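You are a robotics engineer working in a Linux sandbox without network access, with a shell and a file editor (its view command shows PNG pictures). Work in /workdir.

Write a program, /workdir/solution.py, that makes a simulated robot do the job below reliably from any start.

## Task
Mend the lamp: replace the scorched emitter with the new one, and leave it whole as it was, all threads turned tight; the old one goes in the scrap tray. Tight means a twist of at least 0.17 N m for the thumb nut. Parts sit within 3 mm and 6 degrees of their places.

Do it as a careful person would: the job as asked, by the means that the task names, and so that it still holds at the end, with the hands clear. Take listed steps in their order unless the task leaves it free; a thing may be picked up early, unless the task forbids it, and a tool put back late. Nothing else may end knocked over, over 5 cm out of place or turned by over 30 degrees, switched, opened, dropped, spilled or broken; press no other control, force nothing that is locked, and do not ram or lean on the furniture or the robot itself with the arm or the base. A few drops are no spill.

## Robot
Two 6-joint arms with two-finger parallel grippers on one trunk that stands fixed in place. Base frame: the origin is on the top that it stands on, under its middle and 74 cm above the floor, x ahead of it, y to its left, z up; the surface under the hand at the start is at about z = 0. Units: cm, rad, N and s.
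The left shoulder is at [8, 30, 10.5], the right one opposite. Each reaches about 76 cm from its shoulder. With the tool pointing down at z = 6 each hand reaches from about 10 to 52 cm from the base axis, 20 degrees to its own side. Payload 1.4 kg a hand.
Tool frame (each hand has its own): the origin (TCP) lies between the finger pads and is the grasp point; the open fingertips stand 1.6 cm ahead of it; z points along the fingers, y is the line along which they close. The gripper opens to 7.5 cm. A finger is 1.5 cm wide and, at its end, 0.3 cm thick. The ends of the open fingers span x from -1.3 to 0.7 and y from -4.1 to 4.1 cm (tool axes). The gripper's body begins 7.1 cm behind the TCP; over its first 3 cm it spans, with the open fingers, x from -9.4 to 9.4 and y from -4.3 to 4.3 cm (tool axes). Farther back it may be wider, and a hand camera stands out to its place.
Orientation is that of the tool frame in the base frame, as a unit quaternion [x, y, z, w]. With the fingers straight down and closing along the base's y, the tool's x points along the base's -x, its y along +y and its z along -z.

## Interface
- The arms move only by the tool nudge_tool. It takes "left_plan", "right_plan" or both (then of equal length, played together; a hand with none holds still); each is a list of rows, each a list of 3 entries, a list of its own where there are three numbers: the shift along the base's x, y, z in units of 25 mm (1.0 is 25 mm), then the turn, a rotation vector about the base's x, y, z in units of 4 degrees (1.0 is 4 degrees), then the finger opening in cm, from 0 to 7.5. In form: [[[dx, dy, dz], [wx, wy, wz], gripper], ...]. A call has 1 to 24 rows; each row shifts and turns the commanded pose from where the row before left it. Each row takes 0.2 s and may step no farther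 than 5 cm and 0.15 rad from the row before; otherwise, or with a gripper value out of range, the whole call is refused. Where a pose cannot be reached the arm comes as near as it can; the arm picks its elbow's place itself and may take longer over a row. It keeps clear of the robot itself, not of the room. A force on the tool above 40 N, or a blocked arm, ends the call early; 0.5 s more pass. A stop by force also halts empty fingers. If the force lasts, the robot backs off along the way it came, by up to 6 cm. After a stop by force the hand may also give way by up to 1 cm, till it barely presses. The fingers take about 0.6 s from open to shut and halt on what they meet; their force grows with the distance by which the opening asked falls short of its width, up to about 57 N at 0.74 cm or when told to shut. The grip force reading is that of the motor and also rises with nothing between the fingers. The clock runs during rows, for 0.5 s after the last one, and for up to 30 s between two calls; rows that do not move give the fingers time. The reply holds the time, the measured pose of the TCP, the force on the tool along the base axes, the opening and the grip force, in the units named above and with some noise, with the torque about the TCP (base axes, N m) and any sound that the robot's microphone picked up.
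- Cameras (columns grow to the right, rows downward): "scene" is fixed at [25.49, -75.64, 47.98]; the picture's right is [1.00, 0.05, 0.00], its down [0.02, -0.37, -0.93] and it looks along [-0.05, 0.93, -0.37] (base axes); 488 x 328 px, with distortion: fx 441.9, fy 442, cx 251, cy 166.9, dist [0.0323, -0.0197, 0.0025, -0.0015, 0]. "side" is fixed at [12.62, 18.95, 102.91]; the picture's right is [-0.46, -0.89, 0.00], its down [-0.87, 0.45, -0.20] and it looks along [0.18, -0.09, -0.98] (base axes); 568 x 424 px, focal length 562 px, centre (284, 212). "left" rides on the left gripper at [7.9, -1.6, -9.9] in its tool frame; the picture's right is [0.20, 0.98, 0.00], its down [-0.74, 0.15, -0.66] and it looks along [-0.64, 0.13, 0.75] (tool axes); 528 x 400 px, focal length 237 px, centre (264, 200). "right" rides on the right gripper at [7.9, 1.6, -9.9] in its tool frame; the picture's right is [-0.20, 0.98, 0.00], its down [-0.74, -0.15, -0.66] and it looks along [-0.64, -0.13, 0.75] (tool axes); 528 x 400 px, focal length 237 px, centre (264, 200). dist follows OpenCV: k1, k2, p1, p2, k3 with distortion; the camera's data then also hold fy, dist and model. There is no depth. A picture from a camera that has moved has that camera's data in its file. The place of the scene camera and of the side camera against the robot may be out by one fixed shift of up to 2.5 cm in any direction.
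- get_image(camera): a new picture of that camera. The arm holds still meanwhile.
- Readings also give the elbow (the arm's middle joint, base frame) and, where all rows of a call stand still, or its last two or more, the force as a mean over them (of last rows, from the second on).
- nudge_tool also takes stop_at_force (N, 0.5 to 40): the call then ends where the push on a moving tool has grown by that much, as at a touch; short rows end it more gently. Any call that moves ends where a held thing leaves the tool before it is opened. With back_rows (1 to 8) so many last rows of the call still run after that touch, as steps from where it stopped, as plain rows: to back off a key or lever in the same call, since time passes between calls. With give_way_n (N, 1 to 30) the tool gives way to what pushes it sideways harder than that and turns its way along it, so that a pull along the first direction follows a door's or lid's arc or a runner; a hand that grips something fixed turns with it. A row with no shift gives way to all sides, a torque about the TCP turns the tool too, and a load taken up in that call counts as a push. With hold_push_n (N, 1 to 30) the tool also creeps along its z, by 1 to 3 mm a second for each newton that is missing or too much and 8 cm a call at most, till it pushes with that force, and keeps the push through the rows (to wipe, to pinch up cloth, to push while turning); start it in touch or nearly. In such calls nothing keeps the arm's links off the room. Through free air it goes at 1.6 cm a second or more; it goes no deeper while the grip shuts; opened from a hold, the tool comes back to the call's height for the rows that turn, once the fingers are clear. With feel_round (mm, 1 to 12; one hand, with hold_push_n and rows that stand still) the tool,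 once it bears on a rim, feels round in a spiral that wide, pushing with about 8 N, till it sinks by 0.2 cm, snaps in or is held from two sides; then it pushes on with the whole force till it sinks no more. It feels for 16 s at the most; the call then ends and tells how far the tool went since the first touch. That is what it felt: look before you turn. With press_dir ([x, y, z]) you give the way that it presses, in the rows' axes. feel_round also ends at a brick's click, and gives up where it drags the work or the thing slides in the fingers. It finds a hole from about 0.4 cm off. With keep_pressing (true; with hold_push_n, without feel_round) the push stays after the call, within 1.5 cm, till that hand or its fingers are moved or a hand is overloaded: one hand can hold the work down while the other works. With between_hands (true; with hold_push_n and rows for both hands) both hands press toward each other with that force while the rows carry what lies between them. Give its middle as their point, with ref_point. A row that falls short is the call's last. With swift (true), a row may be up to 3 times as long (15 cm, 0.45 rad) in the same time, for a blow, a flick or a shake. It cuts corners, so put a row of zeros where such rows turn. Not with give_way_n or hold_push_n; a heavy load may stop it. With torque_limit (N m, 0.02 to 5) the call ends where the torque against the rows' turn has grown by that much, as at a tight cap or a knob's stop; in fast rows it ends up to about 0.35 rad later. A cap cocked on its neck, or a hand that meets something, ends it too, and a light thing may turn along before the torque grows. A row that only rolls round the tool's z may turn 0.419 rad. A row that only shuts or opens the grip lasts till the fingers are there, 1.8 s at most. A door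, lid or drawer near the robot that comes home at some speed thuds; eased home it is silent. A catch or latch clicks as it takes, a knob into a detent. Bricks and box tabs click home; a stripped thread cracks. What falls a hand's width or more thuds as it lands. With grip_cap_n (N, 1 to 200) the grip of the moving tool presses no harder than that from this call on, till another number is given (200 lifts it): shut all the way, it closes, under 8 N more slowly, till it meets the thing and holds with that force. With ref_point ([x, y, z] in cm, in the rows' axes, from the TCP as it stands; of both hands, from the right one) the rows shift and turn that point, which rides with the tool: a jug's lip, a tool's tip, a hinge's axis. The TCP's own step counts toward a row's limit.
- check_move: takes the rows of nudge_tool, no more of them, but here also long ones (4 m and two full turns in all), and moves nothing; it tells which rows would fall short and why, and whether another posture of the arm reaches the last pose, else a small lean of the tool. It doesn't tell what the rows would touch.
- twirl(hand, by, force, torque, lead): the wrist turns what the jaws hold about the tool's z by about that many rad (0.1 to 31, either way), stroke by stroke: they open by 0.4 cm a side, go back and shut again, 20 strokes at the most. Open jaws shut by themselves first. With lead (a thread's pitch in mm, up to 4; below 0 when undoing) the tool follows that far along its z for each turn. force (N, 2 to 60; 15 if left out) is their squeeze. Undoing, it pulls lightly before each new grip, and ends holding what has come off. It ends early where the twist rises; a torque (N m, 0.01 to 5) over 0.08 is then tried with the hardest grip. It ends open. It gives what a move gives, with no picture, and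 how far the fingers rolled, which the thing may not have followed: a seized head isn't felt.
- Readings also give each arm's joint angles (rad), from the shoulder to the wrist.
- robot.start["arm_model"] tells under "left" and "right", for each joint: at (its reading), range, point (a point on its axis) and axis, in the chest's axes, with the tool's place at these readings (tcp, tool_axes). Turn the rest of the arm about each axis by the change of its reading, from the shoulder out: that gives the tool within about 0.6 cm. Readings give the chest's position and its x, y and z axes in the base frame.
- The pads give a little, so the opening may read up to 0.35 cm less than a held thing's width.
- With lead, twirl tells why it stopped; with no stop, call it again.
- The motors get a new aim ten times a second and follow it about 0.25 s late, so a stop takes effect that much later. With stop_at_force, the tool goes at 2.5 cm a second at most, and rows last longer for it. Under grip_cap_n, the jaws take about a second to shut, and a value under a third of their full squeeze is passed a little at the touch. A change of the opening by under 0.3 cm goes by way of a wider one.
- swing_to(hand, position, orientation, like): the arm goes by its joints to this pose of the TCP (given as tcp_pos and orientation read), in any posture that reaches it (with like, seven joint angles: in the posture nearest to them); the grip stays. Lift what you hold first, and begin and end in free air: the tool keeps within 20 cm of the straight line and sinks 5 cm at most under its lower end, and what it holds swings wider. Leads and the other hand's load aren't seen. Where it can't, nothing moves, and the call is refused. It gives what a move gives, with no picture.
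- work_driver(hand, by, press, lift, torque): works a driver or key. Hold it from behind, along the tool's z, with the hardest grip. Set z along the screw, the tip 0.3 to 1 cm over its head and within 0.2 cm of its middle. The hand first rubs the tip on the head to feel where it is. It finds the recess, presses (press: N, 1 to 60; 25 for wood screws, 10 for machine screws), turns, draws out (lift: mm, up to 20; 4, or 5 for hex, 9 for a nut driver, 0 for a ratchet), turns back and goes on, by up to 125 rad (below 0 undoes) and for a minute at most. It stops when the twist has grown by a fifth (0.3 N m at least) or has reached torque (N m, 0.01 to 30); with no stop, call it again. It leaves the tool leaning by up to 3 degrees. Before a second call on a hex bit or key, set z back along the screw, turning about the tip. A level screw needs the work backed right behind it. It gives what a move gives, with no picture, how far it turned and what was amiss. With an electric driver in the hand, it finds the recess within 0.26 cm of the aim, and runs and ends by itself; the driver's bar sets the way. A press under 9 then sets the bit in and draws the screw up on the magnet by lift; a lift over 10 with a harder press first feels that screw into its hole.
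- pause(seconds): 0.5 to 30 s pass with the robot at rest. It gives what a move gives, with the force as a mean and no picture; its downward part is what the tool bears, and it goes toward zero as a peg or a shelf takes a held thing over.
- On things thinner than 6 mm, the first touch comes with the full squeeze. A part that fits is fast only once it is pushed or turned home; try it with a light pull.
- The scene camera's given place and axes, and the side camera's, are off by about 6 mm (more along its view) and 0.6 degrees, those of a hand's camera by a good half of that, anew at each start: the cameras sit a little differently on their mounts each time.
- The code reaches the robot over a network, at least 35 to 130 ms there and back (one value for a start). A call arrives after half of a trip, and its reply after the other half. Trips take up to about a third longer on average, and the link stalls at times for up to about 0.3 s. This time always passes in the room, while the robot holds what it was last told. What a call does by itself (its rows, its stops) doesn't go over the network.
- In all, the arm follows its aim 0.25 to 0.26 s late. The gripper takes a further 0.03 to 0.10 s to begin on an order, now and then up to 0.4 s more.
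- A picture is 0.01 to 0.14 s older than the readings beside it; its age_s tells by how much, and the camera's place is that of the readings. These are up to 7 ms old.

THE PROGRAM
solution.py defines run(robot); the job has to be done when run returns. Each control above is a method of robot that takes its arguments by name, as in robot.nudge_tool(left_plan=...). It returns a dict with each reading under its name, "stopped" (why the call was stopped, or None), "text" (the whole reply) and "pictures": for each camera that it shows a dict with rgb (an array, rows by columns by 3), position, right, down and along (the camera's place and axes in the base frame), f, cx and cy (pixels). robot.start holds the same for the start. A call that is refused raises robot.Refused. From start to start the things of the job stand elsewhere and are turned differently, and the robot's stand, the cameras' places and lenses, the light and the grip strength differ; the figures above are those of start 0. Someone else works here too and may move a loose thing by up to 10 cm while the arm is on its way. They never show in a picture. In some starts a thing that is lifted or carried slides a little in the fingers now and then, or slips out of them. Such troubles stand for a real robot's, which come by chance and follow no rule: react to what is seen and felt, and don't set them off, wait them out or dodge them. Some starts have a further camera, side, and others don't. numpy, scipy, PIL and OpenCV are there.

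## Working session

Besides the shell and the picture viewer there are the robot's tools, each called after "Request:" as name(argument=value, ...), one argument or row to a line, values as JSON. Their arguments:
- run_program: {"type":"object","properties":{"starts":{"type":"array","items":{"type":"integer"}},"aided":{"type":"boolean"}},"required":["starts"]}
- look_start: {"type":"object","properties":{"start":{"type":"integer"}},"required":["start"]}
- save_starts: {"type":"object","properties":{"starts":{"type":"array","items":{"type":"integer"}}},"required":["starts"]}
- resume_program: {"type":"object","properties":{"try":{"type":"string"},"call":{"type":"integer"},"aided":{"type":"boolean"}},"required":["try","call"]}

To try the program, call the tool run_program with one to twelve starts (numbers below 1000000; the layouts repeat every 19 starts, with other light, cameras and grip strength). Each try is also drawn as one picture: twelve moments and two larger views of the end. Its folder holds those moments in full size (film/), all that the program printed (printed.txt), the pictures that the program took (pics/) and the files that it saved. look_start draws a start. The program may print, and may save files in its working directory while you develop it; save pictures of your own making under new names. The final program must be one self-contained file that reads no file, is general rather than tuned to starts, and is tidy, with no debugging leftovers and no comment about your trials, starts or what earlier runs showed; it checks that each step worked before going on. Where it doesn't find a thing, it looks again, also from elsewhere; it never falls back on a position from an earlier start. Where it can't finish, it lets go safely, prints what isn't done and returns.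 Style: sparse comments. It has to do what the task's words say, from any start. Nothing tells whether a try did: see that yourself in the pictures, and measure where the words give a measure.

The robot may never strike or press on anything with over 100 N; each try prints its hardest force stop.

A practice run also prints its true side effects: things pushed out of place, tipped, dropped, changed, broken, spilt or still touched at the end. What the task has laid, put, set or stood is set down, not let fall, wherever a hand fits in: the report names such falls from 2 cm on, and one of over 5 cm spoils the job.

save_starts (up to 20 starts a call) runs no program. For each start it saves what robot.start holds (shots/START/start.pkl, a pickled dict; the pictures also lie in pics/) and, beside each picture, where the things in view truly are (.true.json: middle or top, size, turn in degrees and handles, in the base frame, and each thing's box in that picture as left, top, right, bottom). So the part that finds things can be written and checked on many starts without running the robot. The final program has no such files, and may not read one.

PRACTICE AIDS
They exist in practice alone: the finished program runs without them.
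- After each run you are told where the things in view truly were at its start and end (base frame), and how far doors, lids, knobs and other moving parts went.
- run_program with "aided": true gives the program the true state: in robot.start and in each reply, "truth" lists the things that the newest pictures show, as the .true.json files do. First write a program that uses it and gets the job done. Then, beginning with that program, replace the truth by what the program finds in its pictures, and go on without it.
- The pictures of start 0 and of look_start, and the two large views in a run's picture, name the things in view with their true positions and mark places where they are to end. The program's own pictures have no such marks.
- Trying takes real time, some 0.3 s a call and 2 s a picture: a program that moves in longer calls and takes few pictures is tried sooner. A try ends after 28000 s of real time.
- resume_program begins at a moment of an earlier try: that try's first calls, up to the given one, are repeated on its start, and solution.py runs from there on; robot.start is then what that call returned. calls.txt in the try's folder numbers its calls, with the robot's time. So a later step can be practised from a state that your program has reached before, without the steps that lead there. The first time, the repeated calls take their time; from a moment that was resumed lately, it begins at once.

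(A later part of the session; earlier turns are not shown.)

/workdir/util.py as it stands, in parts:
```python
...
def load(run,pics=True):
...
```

```bash
cd /workdir && cat src/c_models.py src/d_arm.py
```

```text
# ---------------------------------------------------------------- shapes of the gripper

FINGER_FRONT = ((0.63, 0.281, 1.45), (0.64, 0.752, -1.2), (0.665, 0.929, -1.7), (0.665, 1.603, -3.3), (0.673, 2.225, -4.8))
FINGER_BACK = ((-0.764, 0.017, 1.202), (-1.864, 0.026, -0.023), (-3.464, 0.135, -1.823), (-5.064, 0.239, -3.61))
# Cuts through a finger: z, x from, x to, y from, y to.
FINGER_CUTS = ((1.6, -0.45, 0.62, 0.0, 0.27), (-1.3, -3.0, 0.68, 0.08, 0.78), (-4.0, -5.5, 0.75, 0.2, 1.9),
               (-5.2, -10.0, 0.8, 0.25, 2.4), (-7.1, -10.0, 0.85, 0.3, 2.7))
TIP = 1.6


def finger_edges(gap, side):
    model = Model()
    for s in (-1, 1):
        def at(x, y, z):
            return x, s * (y + gap / 2), z
        for a, b, n in zip(FINGER_FRONT, FINGER_FRONT[1:], (20, 4, 14, 14)):
            model.line(at(*a), at(*b), n)
        if gap / 2 + 1.65 * s * side > 1:
            for a, b in zip(FINGER_BACK, FINGER_BACK[1:]):
                model.line(at(*a), at(*b), 10)
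        model.line(at(0.56, 0.08, 1.57), at(0.56, 0.2, 1.57), 3, 3.0)
        model.line(at(0.56, -0.022, 1.0), at(0.87, 0.277, -5.6), 20, 0.3)
    model.line((0.612, side * (gap / 2 - 3.1), -6.382), (0.612, side * (gap / 2 - 1.8), -6.382), 12)
    return model.line((0.649, -side * (gap / 2 + 0.8), -6.19), (0.649, -side * (gap / 2 + 2.3), -6.19), 12)


def finger_hulls(gap):
    cuts = [corners((x0, y0 + gap / 2, z), (x1, y1 + gap / 2, z))[::2] for z, x0, x1, y0, y1 in FINGER_CUTS]
    return [np.vstack(pair) * (1, s, 1) for s in (-1, 1) for pair in zip(cuts, cuts[1:])]


def mask_gripper(picture, tool, gap):
    for hull in finger_hulls(gap) + [corners((-10, -4.4, -11), (0.9, 4.4, -6.3))]:
        outline = cv2.convexHull(picture.project(apply(tool, hull)).round().astype(np.int32))
        cv2.fillConvexPoly(picture.blind, outline, 1)
    picture.blind = cv2.dilate(picture.blind, cv2.getStructuringElement(cv2.MORPH_ELLIPSE, (5, 5)))


def find_mount(shots, told, side):
    """The tool's pose in the hand camera's frame, from the fingers' outlines at known openings."""
    sights = [(picture, finger_edges(gap, side), ()) for picture, gap in shots]
    tries = told @ np.array([pose(d) for d in itertools.product(np.arange(-1.2, 1.21, 0.15), repeat=3)])
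    scores = sum(picture.scores(model.edges[::2], tries) for picture, model, _ in sights)
    about_lens = np.eye(6)
    about_lens[:3, 3:] = -np.cross(inv(told)[:3, 3], np.eye(3)).T
    stiffness = about_lens.T @ springs(0.1, 0.002) @ about_lens
    return max((refine(sights, tries[i], told, stiffness) for i in np.argsort(-scores)[:3]), key=lambda fit: fit.support)


# ---------------------------------------------------------------- shapes of the lamp

STUD_Y, STUD_TOP, PIN_TOP = 3.4, 7.9, 5.6
SINK_TOP, FRAME_FOOT, NUT_FOOT = 5.0, 6.2, 7.2


def body_model():
    model = Model().rectangle(3.97, 7.47, 0.75, 24, 36).block(3.97, 7.47, 0, 0.75)
    for x, y in itertools.product((-3.01, 3.01), (-6.61, 6.61)):
        model.circle(x, y, 1.04, 0.437, 10).circle(x, y, 1.04, 0.145, 6)
    model.rectangle(2.8, 4.79, 4.99, 16, 24).uprights(2.8, 4.79, 0.75, 4.99, 8).block(2.8, 4.79, 0.75, 4.99)
    for s in (-1, 1):
        model.line((-2.8, s * 4.79, 0.75), (2.8, s * 4.79, 0.75), 16).line((-2.83, s * 3.11, 4.06), (-2.83, s * 3.11, 4.96), 3)
        model.rod((0, s * STUD_Y, SINK_TOP), (0, s * STUD_Y, 7.75), 0.294, 12).circle(0, s * STUD_Y, 7.88, 0.211, 12)
    return model.line((-2.83, -3.11, 4.06), (-2.83, 3.11, 4.06), 14)


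def emitter_model():
    model = Model().rectangle(1.8, 2.0, 1.2, 14, 14).rectangle(1.8, 2.0, 0.01, 14, 14).block(1.8, 2.0, 0.01, 1.2)
    model.uprights(1.8, 2.0, 0, 1.2, 4).rectangle(1.212, 1.212, 1.247, 10, 10)
    for x, y in itertools.product(0.562 * np.arange(-1.5, 2), repeat=2):
        model.circle(x, y, 1.25, 0.209, 8, 0.3)
    return model.circle(-1.305, 1.5, 1.2, 0.242, 14).circle(1.305, -1.5, 1.2, 0.242, 14)


def frame_model():
    model = Model().rectangle(2.19, 4.595, 1.0, 16, 30).rectangle(2.19, 4.595, 0.02, 16, 30).block(2.19, 4.595, 0.02, 1.0)
    model.uprights(2.19, 4.595, 0, 1.0, 3).circle(0, 0, 1.0, 1.54, 36)
    return model.circle(0, STUD_Y, 1.0, 0.385, 14).circle(0, -STUD_Y, 1.0, 0.385, 14)


def nut_model():
    model = Model().circle(0, 0, 1.505, 1.181, 36).circle(0, 0, 0.557, 1.259, 36).circle(0, 0, 1.5, 0.313, 16)
    return model.rod((0, 0, 0.557), (0, 0, 1.43), 1.25, 4)


def tray_model():
    model = Model().rectangle(5.0, 6.5, 3.0, 24, 30).rectangle(4.7, 6.2, 3.0, 24, 30, 0.5).rectangle(5.0, 6.5, 0.0, 24, 30)
    return model.uprights(5.0, 6.5, 0, 3.0, 6).block(5.0, 6.5, 0, 3.0)


BODY, EMITTER, FRAME, NUT, TRAY = body_model(), emitter_model(), frame_model(), nut_model(), tray_model()


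# ---------------------------------------------------------------- one arm

JOINTS = [0, 1, 3, 4, 5, 6]
DOWN = pose(R=np.diag([-1.0, 1.0, -1.0]))
# A joint rests under a command of SAG from its angle, and trails a moving command by DRAG.
SAG = np.array([0, -0.004, -0.002, -0.001, 0, 0])
DRAG = np.array([0.008, 0.019, 0.015, 0.015, 0.013, 0.012])
# A command held for one row moves a joint by KICK_GAIN times what it has beyond KICK.
KICK = np.array([0.014, 0.032, 0.026, 0.022, 0.020, 0.019])
KICK_GAIN = np.array([0.3, 0.65, 0.7, 0.38, 0.38, 0.42])


class Trouble(Exception):
    pass


def downward(p, heading, lean=0.0):
    """The fingers point down, the camera looks toward the heading; lean swings the fingertips that way."""
    return flat(*p, heading) @ pose(R=rot(-lean * Y)) @ DOWN


def heading_of(T):
    return np.arctan2(-T[0, 1], T[1, 1])


class Arm:
    """Joint-wise control through the tool's rows, so that each joint's friction can be allowed for."""

    def __init__(self, robot, name):
        self.robot, self.name = robot, name
        self.side = 1 if name == 'left' else -1
        model, chest = robot.start['arm_model'][name], np.array(robot.start['chest position'])
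        self.zero, self.limits = np.array(model['at'])[JOINTS], np.array(model['range'])[JOINTS]
        self.points, self.axes = np.array(model['point'])[JOINTS] + chest, unit(np.array(model['axis'])[JOINTS])
        self.home = pose(model['tcp'] + chest, Rotation.from_matrix(np.array(model['tool_axes']).T).as_matrix())
        self.foot = self.points[0, :2]
        self.bias = np.zeros(6)
        self.kick = {1: KICK.copy(), -1: KICK.copy()}
        self.read(robot.start)
        self.sent, self.opening = self.forward(self.q), min(self.gap, 7.5)
        self.mount = inv(Picture(robot.start['pictures'][name]).told) @ self.sent

    def read(self, reply):
        self.reply = reply
        self.q = np.array(reply[self.name + '_joint angles'])[JOINTS]
        self.gap = reply[self.name + '_finger_gap']
        return reply

    def chain(self, q):
        R, t, axes, points = np.eye(3), np.zeros(3), np.empty((6, 3)), np.empty((6, 3))
        for i in range(6):
            axes[i], points[i] = R @ self.axes[i], R @ self.points[i] + t
            R = R @ rot(self.axes[i] * (q[i] - self.zero[i]))
            t = points[i] - R @ self.points[i]
        return pose(t, R) @ self.home, axes, points

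    def forward(self, q):
        return self.chain(q)[0]

    def jacobian(self, q, point=(0, 0, 0)):
        T, axes, points = self.chain(q)
        return T, np.vstack([np.cross(axes, apply(T, point) - points).T, axes.T])

    def tool(self):
        return self.forward(self.q + self.bias)

    def bearing(self, p):
        return np.arctan2(p[1] - self.foot[1], p[0] - self.foot[0])

    def solve(self, T, seed=None):
        """The joint readings at which the tool truly has this pose, or None."""
        if seed is None:
            bearing = self.bearing(apply(T, apply(inv(self.home), self.points[5])))
            q = self.zero.copy()
            q[0] = bearing * np.sign(self.axes[0, 2])
            q[5] = wrap(heading_of(T) - bearing) * np.sign(self.axes[5, 2])
        else:
            q = seed + self.bias
        for _ in range(20):
            now, J = self.jacobian(q)
            miss = np.r_[T[:3, 3] - now[:3, 3], cv2.Rodrigues(T[:3, :3] @ now[:3, :3].T)[0].ravel()]
            if abs(miss).max() < 1e-4:
                return q - self.bias
            change = np.linalg.solve(J.T @ J + 1e-9 * np.eye(6), J.T @ miss)
            q = q + change / max(1, abs(change).max() / 0.4)
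        return None

    def room(self, q):
        """How far the joints are from their ends and the elbow from straight."""
        if q is None:
            return -1.0
        return min((q - self.limits[:, 0]).min(), (self.limits[:, 1] - q).min(), (q[2] - 0.3) / 2)

    def send(self, commands, opening=None, **options):
        """Plays joint commands, one a row, after the fingers have gone to the opening."""
        rows, stride = [], 3 if options.get('swift') else 1
        if opening is not None:
            self.opening = float(opening)
            rows.append([[0, 0, 0], [0, 0, 0], self.opening])
        for q in commands:
            T = self.forward(np.clip(q + SAG, self.limits[:, 0] + 0.02, self.limits[:, 1] - 0.02))
            shift, turn = T[:3, 3] - self.sent[:3, 3], rotvec(T[:3, :3] @ self.sent[:3, :3].T)
            n = 1 + int(max(norm(shift) / 4.9, norm(turn) / 0.148) / stride)
            rows += [[(shift / 2.5 / n).tolist(), (turn / DEG / 4 / n).tolist(), float(self.opening)]] * n
            self.sent = T
        for i in range(0, len(rows), 24):
            reply = self.read(self.robot.nudge_tool(**{self.name + '_plan': rows[i:i + 24]}, **options))
            if reply['stopped']:
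                self.relax()
                return reply
        return reply

    def relax(self):
        """Puts the command where the arm stands."""
        self.sent = self.forward(self.q + SAG)
        self.read(self.robot.swing_to(hand=self.name, position=self.sent[:3, 3].tolist(), like=np.insert(self.q, 2, 0).tolist(),
                                      orientation=Rotation.from_matrix(self.sent[:3, :3]).as_quat().tolist()))

    def fingers(self, opening, **options):
        return self.send([], opening, **options)

    def follow(self, path, rest=2, **options):
        commands, lead = [], np.zeros(6)
        for before, q in zip([self.q] + path, path):
            lead = np.clip(lead + (q - before) / 0.005, -1, 1)
            commands.append(q + DRAG * lead)
        return self.send(commands + commands[-1:] * rest, **options)

    def between(self, A, B, pace=3.0):
        """Poses from A to B, round the arm's foot."""
        def spread(T):
            bearing, heading = self.bearing(T[:3, 3]), heading_of(T)
            lean = rotvec(rot(-heading * Z) @ (T @ DOWN)[:3, :3])
            return np.r_[bearing, norm(T[:2, 3] - self.foot), T[2, 3], bearing + wrap(heading - bearing), lean]
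        a, b = spread(A), spread(B)
        n = 1 + int(max(norm(B[:3, 3] - A[:3, 3]) / pace, norm(b[3:] - a[3:]) / 0.13))
        return [flat(*(self.foot + v[1] * np.array([np.cos(v[0]), np.sin(v[0])])), v[2], v[3]) @ pose(R=rot(v[4:])) @ DOWN
                for v in np.linspace(a, b, n + 1)[1:]]

    def move(self, *stops, pace=3.0, **options):
        path, q = [], self.q
        for A, B in zip((self.tool(),) + stops, stops):
            for T in self.between(A, B, pace):
                q = self.solve(T, q)
                if q is None:
                    raise Trouble('a pose is out of reach')
                path.append(q)
        return self.follow(path, **options)

    def hop(self, change):
        """Moves each joint by a small angle: far ones by a held command, near ones by a short kick."""
        start, way = self.q, np.sign(change)
        far = abs(change) > np.array([0.007, 0.014, 0.014, 0.012, 0.012, 0.012])
        held = np.where(far, change + way * (DRAG + 0.002), 0)
        kick = np.where(far, held, way * np.where(way > 0, self.kick[1], self.kick[-1]) + change / KICK_GAIN)
        self.send([start + held] * (3 if far.any() else 1) + [start + kick, start + change])
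        short = (start + change - self.q) * way / KICK_GAIN
        for i in np.flatnonzero((way != 0) & ~far):
            table = self.kick[int(way[i])]
            table[i] = np.clip(table[i] + 0.3 * np.clip(short[i], -0.012, 0.012), 0.55 * KICK[i], 1.8 * KICK[i])

    def correct(self, T, point=(0, 0, 0), height=0.15, lean=0.9 * DEG):
        """One hop toward T. The wrist, which takes finer steps, alone places the point if height and lean allow."""
        now, J = self.jacobian(self.q + self.bias, point)
        miss = np.r_[apply(T, point) - apply(now, point), rotvec(T[:3, :3] @ now[:3, :3].T)]
        change = np.r_[0, 0, 0, np.linalg.solve(J[[0, 1, 5], 3:], miss[[0, 1, 5]])]
        left = miss - J @ change
        if abs(left[2]) > height or norm(left[3:5]) > lean:
            change = np.linalg.solve(J, miss)
        self.hop(np.where(abs(change) > (0.0015, 0.002, 0.002, 0.0008, 0.001, 0.003), change, 0))
```

```bash
cd /workdir && cat build.sh logw.py tb.py r106.py util.py dev.py z6.py tile.py summ.py
```

```text
#!/bin/bash
# build.sh body.py : sources + logger + test body
cd /workdir; cat src/*.py logw.py $1 > solution.py

class Logged:
    def __init__(s,r):
        s._r=r;s.start=r.start;s.Refused=r.Refused;s.f=open('log.pkl','wb');s._w('start',{},r.start)
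    def _w(s,n,k,o):
        import pickle
        o=dict(o);o['pictures']={c:{**p,'rgb':cv2.imencode('.png',p['rgb'])[1].tobytes()} for c,p in o.get('pictures',{}).items()}
        pickle.dump((n,k,o),s.f);s.f.flush()
    def __getattr__(s,n):
        def f(**k):
            o=getattr(s._r,n)(**k);s._w(n,k,o);return o
        return f
_out=[]
def P(*x):
    if not _out: _out.append(open('out.txt','w'));np.set_printoptions(precision=2,suppress=True,linewidth=200)
    print(*x,file=_out[0],flush=True)
def extra(o): return [l for l in o['text'].split('\n') if not l.startswith(('left_','right_','chest','left joints','right joints'))]
def shot(a):
    p=Picture(a.robot.get_image(camera=a.name)['pictures'][a.name]);mask_gripper(p,a.mount,a.gap);p.world=a.mount@inv(a.tool());return p
def see(p,m,W,sig=(.3,.03),others=(),reach=10):
    f=p.locate(m,p.world@W,springs(*sig),others,reach);return inv(p.world)@f.T,f
def servo(a,m,W,rel,tol=.05,n=8,pt=(0,0,1),others=(),sig=(.3,.03)):
    for i in range(n):
        W,f=see(shot(a),m,W,sig,others);T=W@rel;now=a.tool();e=apply(T,pt)-apply(now,pt);r=rotvec(T[:3,:3]@now[:3,:3].T)/DEG
        P(' servo',e,r,round(f.support,2))
        if norm(e[:2])<tol and abs(e[2])<.15 and norm(r)<1.2: break
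        a.correct(T,pt)
    return W

def resume(robot):
    st=dict(robot.start);P(list(st))
    robot=Logged(robot)
    st['arm_model']={'left': {'at': [0.0096, 0.43895, 0.0, 1.34006, 1.372, 1.55806, 0.0171], 'range': [[-2.58309, 3.01942], [-1.53589, 2.05949], [0.0, 0.0], [0.03491, 3.05433], [-1.53589, 1.53589], [0.03491, 3.10669], [-2.05949, 2.05949]], 'point': [[6.0, 30.0, -4.09], [8.0, 29.98, 0.0], [8.0, 29.98, 0.0], [19.22, 29.87, 23.9], [44.43, 29.63, 24.71], [48.31, 29.59, 17.27], [44.33, 29.59, 13.78]], 'axis': [[0.0, 0.0, -1.0], [0.0096, 1.0, 0.0], [0.0, 0.0, 0.0], [0.0096, 1.0, 0.0], [0.0096, 1.0, 0.0], [0.9999, -0.0096, -0.0095], [0.0096, 0.0127, 0.9999]], 'slides': [False, False, False, False, False, False, False], 'tcp': [39.8, 29.39, 0.72], 'tool_axes': [[-0.9999, -0.0075, 0.0097], [-0.0076, 0.9999, -0.0127], [-0.0096, -0.0127, -0.9999]]}, 'right': {'at': [0.00838, 0.45064, 0.0, 1.2898, 1.42122, 1.55928, 0.01745], 'range': [[-2.58309, 3.01942], [-1.53589, 2.05949], [0.0, 0.0], [0.03491, 3.05433], [-1.53589, 1.53589], [0.03491, 3.10669], [-2.05949, 2.05949]], 'point': [[6.0, -30.0, -4.09], [8.0, -29.98, 0.0], [8.0, -29.98, 0.0], [19.5, -29.88, 23.77], [44.66, -29.67, 25.54], [48.46, -29.65, 18.06], [44.44, -29.64, 14.61]], 'axis': [[0.0, 0.0, 1.0], [-0.0084, 1.0, 0.0], [0.0, 0.0, 0.0], [-0.0084, 1.0, 0.0], [-0.0084, 1.0, 0.0], [-0.9998, -0.0084, 0.0202], [-0.0203, 0.0114, -0.9997]], 'slides': [False, False, False, False, False, False, False], 'tcp': [39.77, -29.45, 1.61], 'tool_axes': [[-0.9998, 0.0092, 0.0204], [0.0094, 0.9999, 0.0112], [-0.0203, 0.0114, -0.9997]]}};st['chest position']=[0.0, -0.01, 10.5]
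    st['pictures']=robot.get_image(camera='left')['pictures'];robot.start=st
    a=Arm(robot,'left');a.mount=np.array([[0.20754445981091277, 0.9782186957451394, 0.0036715795615023332, -0.01591716137754011], [-0.7332620708955009, 0.15805522143098805, -0.6613208618850948, -0.6158334301542591], [-0.6474967433028831, 0.13456125100890423, 0.7500941521829643, 12.86296925273857], [0.0, 0.0, 0.0, 1.0]]);a.relax()
    return robot,a
import pickle,glob,cv2,numpy as np
from scipy.spatial.transform import Rotation as Rot
np.set_printoptions(precision=3,suppress=True,linewidth=200)
def load(run,pics=True):
    d=glob.glob(f'/workdir/runs/{int(run):03d}_*')[0] if str(run).isdigit() else run
    f=open(glob.glob(d+'/**/log.pkl',recursive=True)[0],'rb');L=[]
    while True:
        try:n,k,o=pickle.load(f)
        except EOFError:break
        if pics:
            for p in o.get('pictures',{}).values(): p['rgb']=cv2.imdecode(np.frombuffer(p['rgb'],np.uint8),1)
        L.append((n,k,o))
    return L
class Kin:
    def __init__(s,start,h):
        m=start['arm_model'][h];ix=[0,1,3,4,5,6];s.ix=ix
        c=np.array([0,0,10.5])
        s.at=np.array(m['at'])[ix];s.pt=np.array(m['point'])[ix]+c;s.ax=np.array(m['axis'])[ix];s.ax/=np.linalg.norm(s.ax,axis=1)[:,None]
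        s.rng=np.array(m['range'])[ix];s.p=np.array(m['tcp'])+c;s.R=Rot.from_matrix(np.array(m['tool_axes']).T).as_matrix()
    def fk(s,q,jac=False):
        R=np.eye(3);t=np.zeros(3);A=[];P=[]
        for i in range(6):
            A.append(R@s.ax[i]);P.append(R@s.pt[i]+t)
            Ri=Rot.from_rotvec(s.ax[i]*(q[i]-s.at[i])).as_matrix()
            t=t+R@(s.pt[i]-Ri@s.pt[i]);R=R@Ri
        p=R@s.p+t
        if jac: A=np.array(A);return p,R@s.R,np.vstack([np.cross(A,p-np.array(P)).T,A.T])
        return p,R@s.R
    def ik(s,p,R,q):
        q=np.array(q,float)
        for i in range(50):
            a,B,J=s.fk(q,True);e=np.r_[p-a,Rot.from_matrix(R@B.T).as_rotvec()]
            if abs(e).max()<1e-6:break
            d=np.linalg.solve(J,e);q+=d/max(1,abs(d).max()/0.3)
        return q
import glob,os
from util import *
for _f in sorted(glob.glob('/workdir/src/*.py')): exec(compile(open(_f).read(),_f,'exec'))
def overlay(pic,items,sc=3,crop=None,pad=15,label=''):
    im=cv2.resize(np.clip(pic.rgb,0,255).astype(np.uint8)[...,::-1],None,fx=sc,fy=sc,interpolation=cv2.INTER_CUBIC);U=[]
    cols=[(0,0,255),(0,255,0),(255,0,255),(0,255,255),(255,255,0)]
    for i,(m,T,*oth) in enumerate(items):
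        rows,keep=pic.visible(m,T,*oth);uv=pic.project(apply(T,rows[keep,:3]));U.append(uv)
        for u in uv: cv2.circle(im,tuple(np.round(((u+0.5)*sc-0.5)*16).astype(int)),14,cols[i%5],-1,cv2.LINE_AA,4)
    if crop is not None:
        U=np.vstack(U) if U else np.zeros((0,2))
        if len(crop)==2:
            c=(U.min(0)+U.max(0))/2 if len(U) else pic.size/2
            a=np.clip(c-np.array(crop)/2,0,pic.size-np.array(crop)).astype(int);crop=[*a,*(a+crop)]
        im=im[int(crop[1]*sc):int(crop[1]*sc)+int((crop[3]-crop[1])*sc),int(crop[0]*sc):int(crop[0]*sc)+int((crop[2]-crop[0])*sc)].copy()
    cv2.putText(im,label,(3,14),0,0.5,(0,255,255),1)
    return im
def sheet(ims,cols,name='/workdir/pics/o.png'):
    ims=list(ims)
    while len(ims)%cols: ims.append(ims[0]*0)
    cv2.imwrite(name,np.vstack([np.hstack(ims[i:i+cols]) for i in range(0,len(ims),cols)]))
def tool_of(o,h): return pose(o[h+'_tcp_pos'],Rotation.from_quat(o[h+'_orientation']).as_matrix())
def bundle(build,par,sig,views,blurs=(2,1.5,1,1,.7,.7,.5,.5,.5)):
    """views: dicts with pic,T,prior,K,arg,others"""
    names=list(par);x=np.array([par[n] for n in names],float);x0=x.copy();S=np.diag([1/sig.get(n,sig['*'])**2 for n in names])
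    for blur in blurs:
        A=S.copy();b=-S@(x-x0);keepv=[];cache={}
        for v in views:
            for pic,arg,oth in v['s']:
                if arg not in cache: cache[arg]=[build(dict(zip(names,x+d)),arg) for d in np.vstack([0*x,1e-3*np.eye(len(x))])]
            f=refine([(p,cache[a][0],o) for p,a,o in v['s']],v['T'],v['prior'],v['K'],(blur,));T=v['T']=f.T;v['fit']=f
            if f.support<v.get('min',0.1): continue
            acc=[]
            for pic,arg,oth in v['s']:
                ms=cache[arg];rows,keep=pic.visible(ms[0],T,oth);rows=rows[keep]
                if len(rows)<8: continue
                uv,n=pic.normals(rows,T);where,merit=pic.crossings(uv,n,np.ceil(2+2*blur))
                bel=merit*np.exp(-.5*(where/blur)**2);sh=bel/(bel.sum(1,keepdims=True)+.15)*rows[:,6:]/blur**2
                eye=inv(T)[:3,3]
                acc.append((sh.sum(1,keepdims=True),(sh*where).sum(1),pic.jacobian(rows,T,n),np.array([((pic.project(apply(T,m.samples(eye)[keep,:3]))-uv)*n).sum(1)/1e-3 for m in ms[1:]]).T))
            w,r,J,G=[np.concatenate(z) for z in zip(*acc)]
            H=np.linalg.inv(J.T@(J*w)+v['K']);C=G.T@(J*w)
            A+=G.T@(G*w)-C@H@C.T;b+=G.T@r-C@H@(J.T@r-v['K']@twist_of(inv(v['prior'])@T));keepv.append((v,H@C.T))
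        d=np.linalg.solve(A,b);x+=d
        for v,M in keepv: v['T']=v['T']@step(-M@d)
    sd=np.sqrt(np.diag(np.linalg.inv(A)))
    print(' '.join(f'{n}={a:.3f}({s:.3f})' for n,a,s in zip(names,x,sd)))
    return dict(zip(names,x))
def nominal(h):
    s=1 if h=='left' else -1
    return pose((7.9,-1.65*s,-10.0),Rotation.from_matrix(np.array([[.2*s,.98,0],[-.74,.152*s,-.657],[-.642,.132*s,.754]]).T).as_matrix())
from dev import *
L=load(13);st=load(12)[0][2];p0=Picture(st['pictures']['left'])
mount=find_mount([(p0,7.5)],inv(p0.told)@tool_of(st,'left'),1).T
def pic(i):
    o=L[i-1][2];p=Picture(L[i][2]['pictures']['left']);mask_gripper(p,mount,o['left_finger_gap']);p.tool=tool_of(o,'left');p.world=mount@inv(p.tool);return p
par=dict(sr=.3,sz=7.9,st=.25,px=1.35,py=1.55,pr=.18,pz=5.7,pt=.12,ex=1.8,ey=2,hx=1.35,hy=1.55,hr=.27,lx=1.15,ly=1.15,lz=6.22,dp=.55,dr=.2,dz=6.25,fh=.4)
def build(p,a):
    globals().update(p);m=body_model()
    for s in (-1,1):
        m.rod((0,s*3.4,5),(0,s*3.4,sz),sr,14).circle(0,s*3.4,sz,st,12)
        if a==0: m.rod((-s*px,s*py,5),(-s*px,s*py,pz),pr,3).circle(-s*px,s*py,pz,pt,10).circle(-s*px,s*py,5,pr,10)
        if a==1: m.circle(-s*hx,s*hy,6.2,hr,14)
        if a==2: m.circle(0,s*3.4,7.2,fh,16)
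    if a==1:
        m.rectangle(ex,ey,6.2,14,14).rectangle(ex,ey,5,14,14).uprights(ex,ey,5,6.2,4).block(ex,ey,5,6.2).rectangle(lx,ly,lz,10,10)
        for i,j in itertools.product((-1.5,-.5,.5,1.5),repeat=2): m.circle(i*dp,j*dp,dz,dr,8)
    if a==2: m=m.plus(FRAME,flat(0,0,6.2))
    return m
if __name__=='__main__':
  V=[];W=flat(33.8,19.5)
  for a,ids in ((0,(138,140,142,144,146,149,151)),(1,(94,96,98,100,102,105,107,113,115)),(2,(52,54,56,58,60,63,65,71))):
    for i in ids:
        p=pic(i);T=p.world@W
        f=p.locate(build(par,a),T,springs(1,.1),reach=25)
        V.append(dict(s=[(p,a,())],T=f.T,prior=T,K=springs(1,.1)))
  par=bundle(build,par,{'*':.1},V)
  print([round(v['fit'].support,2) for v in V])
  sheet([overlay(V[i]['s'][0][0],[(build(par,V[i]['s'][0][1]),V[i]['T'])],3.4,[160,160]) for i in (3,6,10,13,15,19)],3)
import cv2,numpy as np,sys,os
# tile.py out cols scale [crop x0,y0,x1,y1] files...
out,cols,sc=sys.argv[1],int(sys.argv[2]),float(sys.argv[3]);fs=sys.argv[4:]
crop=None
if ',' in fs[0]: crop=[int(v) for v in fs[0].split(',')];fs=fs[1:]
ims=[]
for f in fs:
    im=cv2.imread(f)
    if crop: im=im[crop[1]:crop[3],crop[0]:crop[2]]
    im=cv2.resize(im,None,fx=sc,fy=sc,interpolation=cv2.INTER_CUBIC if sc>=1 else cv2.INTER_AREA)
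    if ims: im=cv2.resize(im,ims[0].shape[1::-1])
    p=f.split('/');cv2.putText(im,(p[-3][-9:]+'/' if len(p)>2 else '')+p[-1][:-4],(3,14),0,0.45,(0,255,255),1)
    ims.append(im)
while len(ims)%cols: ims.append(ims[0]*0)
cv2.imwrite(out,np.vstack([np.hstack(ims[i:i+cols]) for i in range(0,len(ims),cols)]))
import json,glob,pickle,sys
def truth(s):
    th={}
    for f in glob.glob(f'/workdir/shots/{s}/pics/*.true.json'):
        for t in json.load(open(f))['things']:
            th[(t['name'],tuple(t.get('centre',t.get('top'))))]=t
    return list(th.values())
if __name__=='__main__':
  for s in sorted(int(p.split('/')[1]) for p in glob.glob('shots/*')):
    if len(sys.argv)>1 and s<int(sys.argv[1]): continue
    th=truth(s)
    st=pickle.load(open(f'shots/{s}/start.pkl','rb'))
    o=f'{s} {"S" if "side" in st["pictures"] else "-"}'
    for n in ['window frame','new emitter','scrap tray','leaflet']:
        for t in th:
            if t['name']==n and t['centre'][1]>-55: o+=f" | {n[:6]} {t['centre'][0]},{t['centre'][1]} y{t['yaw']:.0f}"
    print(o)
```

```bash
cd /workdir && for r in 012 014 020; do echo ==== $r; sed -n '/^def extra/,$p' runs/${r}_start106/solution.py | grep -v "arm_model'\]=" ; done
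```

```text
==== 012
def extra(o): return [l for l in o['text'].split('\n') if not l.startswith(('left_','right_','chest','left joints','right joints'))]
def shot(a):
    p=Picture(a.robot.get_image(camera=a.name)['pictures'][a.name]);mask_gripper(p,a.mount,a.gap);p.world=a.mount@inv(a.tool());return p
def see(p,m,W,sig=(.3,.03),others=(),reach=10):
    f=p.locate(m,p.world@W,springs(*sig),others,reach);return inv(p.world)@f.T,f
def servo(a,m,W,rel,tol=.05,n=8,pt=(0,0,1),others=(),sig=(.3,.03)):
    for i in range(n):
        W,f=see(shot(a),m,W,sig,others);T=W@rel;now=a.tool();e=apply(T,pt)-apply(now,pt);r=rotvec(T[:3,:3]@now[:3,:3].T)/DEG
        P(' servo',e,r,round(f.support,2))
        if norm(e[:2])<tol and abs(e[2])<.15 and norm(r)<1.2: break
        a.correct(T,pt)
    return W
def run(robot):
    robot=Logged(robot);a=Arm(robot,'left')
    def tr(n): return [(t['centre'],t['yaw'],t['tilt']) for t in a.reply['truth'] if t['name']==n]
    a.mount=find_mount([(Picture(robot.start['pictures']['left']),a.gap)],a.mount,1).T
    W=flat(33.8,19.5);M=BODY.plus(FRAME,flat(0,0,6.2))
    a.opening=3.6
    a.move(raised(a.tool(),2),downward((33.8,22.9,13),-.3))
    W,f=see(shot(a),M,W,(1,.1),reach=25)
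    for y,spot in ((3.4,(26,32)),(-3.4,(25,10))):
        z=9.15;h0,h1=-1.75,1.25
        oth=lambda p:[(NUT,p.world@W@flat(0,s,7.2)) for s in (3.4,-3.4)]
        a.move(W@downward((0,y,12),h0),W@downward((0,y,11),h0),opening=3.6);W=servo(a,M,W,downward((0,y,11),h0),.15)
        a.move(W@downward((0,y,z),h0),pace=1)
        for k in range(25):
            p=shot(a);W,f=see(p,M,W,others=oth(p));N,g=see(p,NUT,W@flat(0,y,z-1.95),((.01,.01,.2),.002))
            P(k,'t',a.reply['time_s'],'tool',(inv(W)@a.tool())[:3,3]-[0,y,0],'nut',(inv(W)@N)[:3,3],round(g.support,2),tr('thumb nut')[:2])
            z=(inv(W)@N)[2,3]+1.95
            if norm((inv(W)@a.tool())[:3,3]-[0,y,z])>.15: a.correct(W@downward((0,y,z),h0),(0,0,1))
            def arc(h0,h1,z0,z1,n):
                q=a.q;out=[]
                for h,zz in np.linspace((h0,z0),(h1,z1),n+1)[1:]: q=a.solve(W@downward((0,y,zz),h),q);out.append(q)
                return out
            a.follow(arc(h0,h1,z,z+.05,12),opening=1.7,swift=True);t0=inv(W)@a.tool();g0=a.gap,a.reply['left_grasp_force']
            q0=a.q;a.follow([a.solve(raised(a.tool(),.5),a.q)]);t1=inv(W)@a.tool()
            P('    end',t0[:3,3]-[0,y,0],round(heading_of(t0),2),g0,'pull',t1[:3,3]-t0[:3,3],a.reply['left_force'],extra(a.reply))
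            if t1[2,3]-t0[2,3]>.3: break
            a.send([q0]);a.follow(arc(h1,h0,z+.05,z+.05,10),opening=3.6,swift=True)
        shot(a);a.move(W@downward((0,y,13),h1),pace=1.5);shot(a)
        a.move(downward((*spot,12),0),downward((*spot,3),0));shot(a)
        a.move(downward((*spot,1.7),0),pace=.4);P('down',a.tool()[:3,3],a.reply['left_force'])
        a.send([a.q]);a.move(downward((*spot,5),0),opening=4);shot(a);a.move(downward((*spot,12),0))
==== 014
def extra(o): return [l for l in o['text'].split('\n') if not l.startswith(('left_','right_','chest','left joints','right joints'))]
def shot(a):
    p=Picture(a.robot.get_image(camera=a.name)['pictures'][a.name]);mask_gripper(p,a.mount,a.gap);p.world=a.mount@inv(a.tool());return p
def see(p,m,W,sig=(.3,.03),others=(),reach=10):
    f=p.locate(m,p.world@W,springs(*sig),others,reach);return inv(p.world)@f.T,f
def servo(a,m,W,rel,tol=.05,n=8,pt=(0,0,1),others=(),sig=(.3,.03)):
    for i in range(n):
        W,f=see(shot(a),m,W,sig,others);T=W@rel;now=a.tool();e=apply(T,pt)-apply(now,pt);r=rotvec(T[:3,:3]@now[:3,:3].T)/DEG
        P(' servo',e,r,round(f.support,2))
        if norm(e[:2])<tol and abs(e[2])<.15 and norm(r)<1.2: break
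        a.correct(T,pt)
    return W

def resume(robot):
    st=dict(robot.start);P(list(st))
    robot=Logged(robot)
    st['pictures']=robot.get_image(camera='left')['pictures'];robot.start=st
    a=Arm(robot,'left');a.mount=np.array([[0.20754445981091277, 0.9782186957451394, 0.0036715795615023332, -0.01591716137754011], [-0.7332620708955009, 0.15805522143098805, -0.6613208618850948, -0.6158334301542591], [-0.6474967433028831, 0.13456125100890423, 0.7500941521829643, 12.86296925273857], [0.0, 0.0, 0.0, 1.0]]);a.relax()
    return robot,a
def run(robot):
    robot,a=resume(robot)
    def tr(n): return [(t['centre'],t['yaw'],t['tilt']) for t in a.reply['truth'] if t['name']==n]
    def rep(s,n): P(s,'t',a.reply['time_s'],a.tool()[:3,3],a.gap,a.reply['left_force'],tr(n),extra(a.reply)[1:])
    def pick(n,m,T,rel,w,op):
        a.move(raised(a.tool(),12-a.tool()[2,3]),raised(T@rel,10),raised(T@rel,2.2),opening=op)
        T,f=see(shot(a),m,T,(1,.03),reach=25)
        T=servo(a,m,T,raised(rel,2.2),.1,sig=(.3,(.01,.01,.05)))
        a.move(T@rel,pace=.6);p=shot(a);T,f=see(p,m,T,(.3,(.01,.01,.05)));P('at',twist_of(inv(T@rel)@a.tool()))
        a.fingers(w-.7);rep('grip',n)
        H=inv(a.tool())@T;f=shot(a).locate(m,a.mount@H,springs(.3,.03));H=inv(a.mount)@f.T;P('H',twist_of(rel@H),f.support)
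        a.move(raised(a.tool(),10));rep('lift',n);return H
    def insert(n,m,M,seat,H,mouth):
        W=flat(33.8,19.5)
        def meas():
            nonlocal W,H
            p=shot(a);f=p.locate(m,a.mount@H,springs(.3,.03),[(M,p.world@W)]);H=inv(a.mount)@f.T
            W,g=see(p,M,W,(.5,.03),[(m,f.T)],15)
            e=twist_of(inv(W@seat)@a.tool()@H);P('  err',e[:3],e[3:]/DEG,round(f.support,2),round(g.support,2),a.reply['left_force'],tr(n),extra(a.reply)[1:]);return e
        h=mouth-seat[2,3]
        a.move(raised(W@seat,9.5-seat[2,3])@inv(H));e=meas()
        for z,tol in ((8.5-seat[2,3],.2),(h+.5,.2),(h+.15,.035)):
            if e[2]-z>.6: a.move(raised(W@seat,z)@inv(H),pace=.7);e=meas()
            for k in range(10):
                if norm(e[:2])+abs(e[5])*2*(m is not NUT)<tol+.01 and abs(e[2]-z)<max(tol,.11) and norm(e[3:5])<1.5*DEG: break
                a.correct(raised(W@seat,z)@inv(H),H[:3,3],.11,1.3*DEG);e=meas()
        P('sink');_,J=a.jacobian(a.q);a.hop(np.array([0,-.5/J[2,1],0,0,0,0]));e=meas()
        if m is NUT: return W,H
        P('down');a.move(raised(a.tool(),-e[2]-.15),pace=.4);e=meas()
        a.send([a.q]);a.move(raised(a.tool(),5),opening=a.gap+1.2,pace=1);rep('left',n);shot(a)
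    hd=-np.pi/2
    # new emitter: its long side is the model's y
    H=pick('new emitter',EMITTER,flat(39,28.8,0,(58-90)*DEG),downward((0,0,1.85),np.pi/2),3.6,5)
    insert('new emitter',EMITTER,BODY,flat(0,0,5,np.pi),H,PIN_TOP)
    H=pick('window frame',FRAME,flat(22.3,17.4,0,0),downward((0,0,1.8),hd),4.4,6)
    insert('window frame',FRAME,BODY.plus(EMITTER,flat(0,0,5)),flat(0,0,6.2),H,STUD_TOP)
    H=pick('thumb nut',NUT,flat(26.1,32.2,0,0),downward((0,0,1.95),0),2.4,4)
    H=H@flat(0,0,0,-1.2)
    W,H=insert('thumb nut',NUT,BODY.plus(FRAME,flat(0,0,6.2)),flat(0,3.4,7.8),H,STUD_TOP)
    P(W.round(4).tolist(),H.round(4).tolist())
==== 020
def extra(o): return [l for l in o['text'].split('\n') if not l.startswith(('left_','right_','chest','left joints','right joints'))]
def shot(a):
    p=Picture(a.robot.get_image(camera=a.name)['pictures'][a.name]);mask_gripper(p,a.mount,a.gap);p.world=a.mount@inv(a.tool());return p
def see(p,m,W,sig=(.3,.03),others=(),reach=10):
    f=p.locate(m,p.world@W,springs(*sig),others,reach);return inv(p.world)@f.T,f
def servo(a,m,W,rel,tol=.05,n=8,pt=(0,0,1),others=(),sig=(.3,.03)):
    for i in range(n):
        W,f=see(shot(a),m,W,sig,others);T=W@rel;now=a.tool();e=apply(T,pt)-apply(now,pt);r=rotvec(T[:3,:3]@now[:3,:3].T)/DEG
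        P(' servo',e,r,round(f.support,2))
        if norm(e[:2])<tol and abs(e[2])<.15 and norm(r)<1.2: break
        a.correct(T,pt)
    return W

def resume(robot):
    st=dict(robot.start);P(list(st))
    robot=Logged(robot)
    st['pictures']=robot.get_image(camera='left')['pictures'];robot.start=st
    a=Arm(robot,'left');a.mount=np.array([[0.20754445981091277, 0.9782186957451394, 0.0036715795615023332, -0.01591716137754011], [-0.7332620708955009, 0.15805522143098805, -0.6613208618850948, -0.6158334301542591], [-0.6474967433028831, 0.13456125100890423, 0.7500941521829643, 12.86296925273857], [0.0, 0.0, 0.0, 1.0]]);a.relax()
    return robot,a
def run(robot):
    robot,a=resume(robot)
    def tr(n): return [(t['centre'],t['yaw'],t['tilt']) for t in a.reply['truth'] if t['name']==n]
    def rep(s,n): P(s,'t',a.reply['time_s'],a.tool()[:3,3],a.gap,a.reply['left_force'],tr(n),extra(a.reply)[1:])
    def pick(n,m,T,rel,w,op):
        a.move(raised(a.tool(),12-a.tool()[2,3]),raised(T@rel,10),raised(T@rel,2.2),opening=op)
        T,f=see(shot(a),m,T,(1,.03),reach=25)
        T=servo(a,m,T,raised(rel,2.2),.1,sig=(.3,(.01,.01,.05)))
        a.move(T@rel,pace=.6);p=shot(a);T,f=see(p,m,T,(.3,(.01,.01,.05)));P('at',twist_of(inv(T@rel)@a.tool()))
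        a.fingers(w-.7);rep('grip',n)
        H=inv(a.tool())@T;f=shot(a).locate(m,a.mount@H,springs(.3,.03));H=inv(a.mount)@f.T;P('H',twist_of(rel@H),f.support)
        a.move(raised(a.tool(),10));rep('lift',n);return H
    def insert(n,m,M,seat,H,mouth):
        W=flat(33.8,19.5)
        def meas():
            nonlocal W,H
            p=shot(a);f=p.locate(m,a.mount@H,springs(.3,.03),[(M,p.world@W)]);H=inv(a.mount)@f.T
            W,g=see(p,M,W,(.5,.03),[(m,f.T)],15)
            e=twist_of(inv(W@seat)@a.tool()@H);P('  err',e[:3],e[3:]/DEG,round(f.support,2),round(g.support,2),a.reply['left_force'],tr(n),extra(a.reply)[1:]);return e
        h=mouth-seat[2,3]
        a.move(raised(W@seat,9.5-seat[2,3])@inv(H));e=meas()
        for z,tol in ((8.5-seat[2,3],.2),(h+.5,.2),(h+.15,.035)):
            if e[2]-z>.6: a.move(raised(W@seat,z)@inv(H),pace=.7);e=meas()
            for k in range(10):
                if norm(e[:2])+abs(e[5])*2*(m is not NUT)<tol+.01 and abs(e[2]-z)<max(tol,.11) and norm(e[3:5])<1.5*DEG: break
                a.correct(raised(W@seat,z)@inv(H),H[:3,3],.11,1.3*DEG);e=meas()
        P('sink');_,J=a.jacobian(a.q);a.hop(np.array([0,-.5/J[2,1],0,0,0,0]));e=meas()
        if m is NUT: return W,H
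        P('down');a.move(raised(a.tool(),-e[2]-.15),pace=.4);e=meas()
        a.send([a.q]);a.move(raised(a.tool(),5),opening=a.gap+1.2,pace=1);rep('left',n);shot(a)
    hd=-np.pi/2
    a.move(raised(a.tool(),3),downward((25.5,26.3,12),1.2),downward((25.5,26.3,4),1.2));a.move(raised(a.tool(),3));c=tr('thumb nut')[-1][0];P(c)
    H=pick('thumb nut',NUT,flat(*c[:2],0,0),downward((0,0,1.95),0),2.4,4)
    H=H@flat(0,0,0,-1.2)
    W,H=insert('thumb nut',NUT,BODY.plus(FRAME,flat(0,0,6.2)),flat(0,-3.4,7.8),H,STUD_TOP)
    P(W.round(4).tolist(),H.round(4).tolist())
    def tr(n='thumb nut'): return [(t['centre'],t['yaw'],t['tilt']) for t in a.reply['truth'] if t['name']==n][0]
    def rep(s): P(s,'t',a.reply['time_s'],(inv(W)@a.tool())[:3,3]-[0,y,0],round(heading_of(inv(W)@a.tool()),3),a.gap,a.reply['left_grasp_force'],a.reply['left_force'],a.reply['left_torque'],tr(),extra(a.reply)[1:])
    W=flat(33.8,19.5);M=BODY.plus(FRAME,flat(0,0,6.2));y=-3.4
    oth=lambda p:[(NUT,p.world@W@flat(0,3.4,7.2)),(NUT,p.world@W@flat(0,-3.4,7.5))]
    def arc(h0,h1,z0,z1,n):
        q=a.q;out=[]
        for h,zz in np.linspace((h0,z0),(h1,z1),n+1)[1:]: q=a.solve(W@downward((0,y,zz),h),q);out.append(q)
        return out
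    h0,h1=1.25,-1.75;zn=7.8
    for k in range(16):
        p=shot(a);W,f=see(p,M,W,(.5,.03),oth(p),15);N,g=see(p,NUT,W@flat(0,y,zn),((.01,.01,.2),.002));zn=(inv(W)@N)[2,3];z=zn+1.95
        P(k,'nut',(inv(W)@N)[:3,3],round(g.support,2))
        if k and norm((inv(W)@a.tool())[:3,3]-[0,y,z])>.15: a.correct(W@downward((0,y,z),h0),(0,0,1))
        if g.support<.3: return
        if zn<7.29: break
        if k==0:
            S=W@flat(0,y);R=inv(S)@a.tool();q=a.q;path=[]
            for h in np.linspace(0,-2.9,13)[1:]: q=a.solve(S@flat(0,0,-.15,h)@R,q);path.append(q)
            a.follow(path,swift=True)
        else: a.follow(arc(h0,h1,z,z-.05,12),opening=1.7,swift=True)
        rep('  end');a.follow(arc(h1,h0,z-.05,z-.05,10),opening=3.6,swift=True);
    for rnd in range(3):
      a.fingers(1.7);h=h0
      for k in range(37):
        h-=.08;q=a.solve(W@downward((0,y,z),h),a.q);a.send([q,q,q]);lag=a.q[5]-q[5];P(f'lag {lag:.3f}',a.reply['time_s'],round(h,2),a.reply['left_torque'],[(t['centre'][2],t['yaw'],t['tilt']) for t in a.reply['truth'] if t['name'] in('thumb nut','window frame')],extra(a.reply)[1:])
        if abs(a.reply['left_torque'][2])>.5: return
      a.send([a.q]);a.follow(arc(h1,h0,z,z,10),opening=3.6,swift=True);z-=.04
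```

```bash
cd /workdir && ls runs shots; ls shots/0 shots/0/pics; python3 -c "
import json
for t in json.load(open('shots/0/pics/000_scene.true.json'))['things']: print(t)
" 
```

```text
runs:
002_start0
003_start2
004_start2
006_start106
007_start101
007_start3
007_start6
007_start7
008_start2
008_start3
009_start2
009_start3
010_start2
010_start3
011_start106
012_start106
013_start106
014_start106
015_start106
016_start106
017_start106
018_start102
018_start103
019_start106
020_start106
021_start106

shots:
0
1
10
100
101
102
103
104
105
106
107
108
109
11
110
111
112
113
114
115
116
117
118
119
12
13
14
15
16
17
18
2
3
4
5
6
7
8
9
shots/0:
pics
start.pkl

shots/0/pics:
000_left.json
000_left.png
000_left.true.json
000_right.json
000_right.png
000_right.true.json
000_scene.json
000_scene.png
000_scene.true.json
000_side.json
000_side.png
000_side.true.json
{'name': 'new emitter', 'centre': [20.9, 11.8, 0.6], 'size': [4.0, 3.6, 1.2], 'yaw': 94.0, 'tilt': 0, 'foot_top_z': [0.0, 1.2], 'box': [245, 207, 262, 220]}
{'name': 'window frame', 'centre': [33.8, 19.5, 6.7], 'size': [9.2, 4.4, 1.0], 'yaw': -90.0, 'tilt': 0, 'foot_top_z': [6.2, 7.2], 'box': [299, 167, 321, 187]}
{'name': 'thumb nut', 'centre': [33.8, 22.9, 7.9], 'size': [2.4, 2.4, 1.5], 'yaw': -90.0, 'tilt': 0, 'foot_top_z': [7.2, 8.7], 'box': [303, 161, 314, 170]}
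{'name': 'thumb nut', 'centre': [33.8, 16.1, 7.9], 'size': [2.4, 2.4, 1.5], 'yaw': -90.0, 'tilt': 0, 'foot_top_z': [7.2, 8.7], 'box': [305, 172, 317, 182]}
{'name': 'scorched emitter', 'centre': [33.8, 19.5, 5.6], 'size': [4.0, 3.6, 1.2], 'yaw': -90.0, 'tilt': 0, 'foot_top_z': [5.0, 6.2]}
{'name': 'lamp scrap', 'top': [34.8, -9.5, 0.4], 'size': [9.4, 12.4], 'yaw': -90.0}
{'name': 'dosing tip', 'centre': [40.8, -35.3, 2.6], 'size': [1.1, 1.1, 3.2], 'yaw': -90.0, 'tilt': 0, 'foot_top_z': [1.0, 4.2]}
{'name': 'dosing tip', 'centre': [40.8, -39.5, 2.6], 'size': [1.1, 1.1, 3.2], 'yaw': -90.0, 'tilt': 0, 'foot_top_z': [1.0, 4.2]}
{'name': 'check valve', 'centre': [30.8, -34.5, 1.5], 'size': [1.4, 1.4, 3.0], 'yaw': -90.0, 'tilt': 0, 'foot_top_z': [0.0, 3.0]}
{'name': 'tip board', 'centre': [40.8, -39.5, 0.9], 'size': [12.8, 4.4, 1.7], 'yaw': -90.0, 'tilt': 0, 'foot_top_z': [0.0, 1.7]}
{'name': 'check valve', 'centre': [31.4, -39.5, 1.5], 'size': [1.4, 1.4, 3.0], 'yaw': -90.0, 'tilt': 0, 'foot_top_z': [0.0, 3.0]}
{'name': 'dosing tip', 'centre': [40.8, -43.7, 2.6], 'size': [1.1, 1.1, 3.2], 'yaw': -90.0, 'tilt': 0, 'foot_top_z': [1.0, 4.2]}
{'name': 'check valve', 'centre': [30.8, -44.5, 1.5], 'size': [1.4, 1.4, 3.0], 'yaw': -90.0, 'tilt': 0, 'foot_top_z': [0.0, 3.0]}
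{'name': 'leaflet', 'centre': [62.5, 28.1, 13.3], 'size': [42.0, 19.3, 26.5], 'yaw': -74.0, 'tilt': 0, 'foot_top_z': [0.0, 26.5], 'box': [349, 119, 502, 228]}
{'name': 'scrap tray', 'centre': [34.8, -9.5, 1.5], 'size': [10.0, 13.0, 3.0], 'yaw': -90.0, 'tilt': 0, 'foot_top_z': [0.0, 3.0], 'box': [289, 244, 368, 292]}
{'name': 'leaflet', 'centre': [62.7, -62.5, 13.3], 'size': [42.0, 19.3, 26.5], 'yaw': -90.0, 'tilt': 0, 'foot_top_z': [0.0, 26.5]}
```

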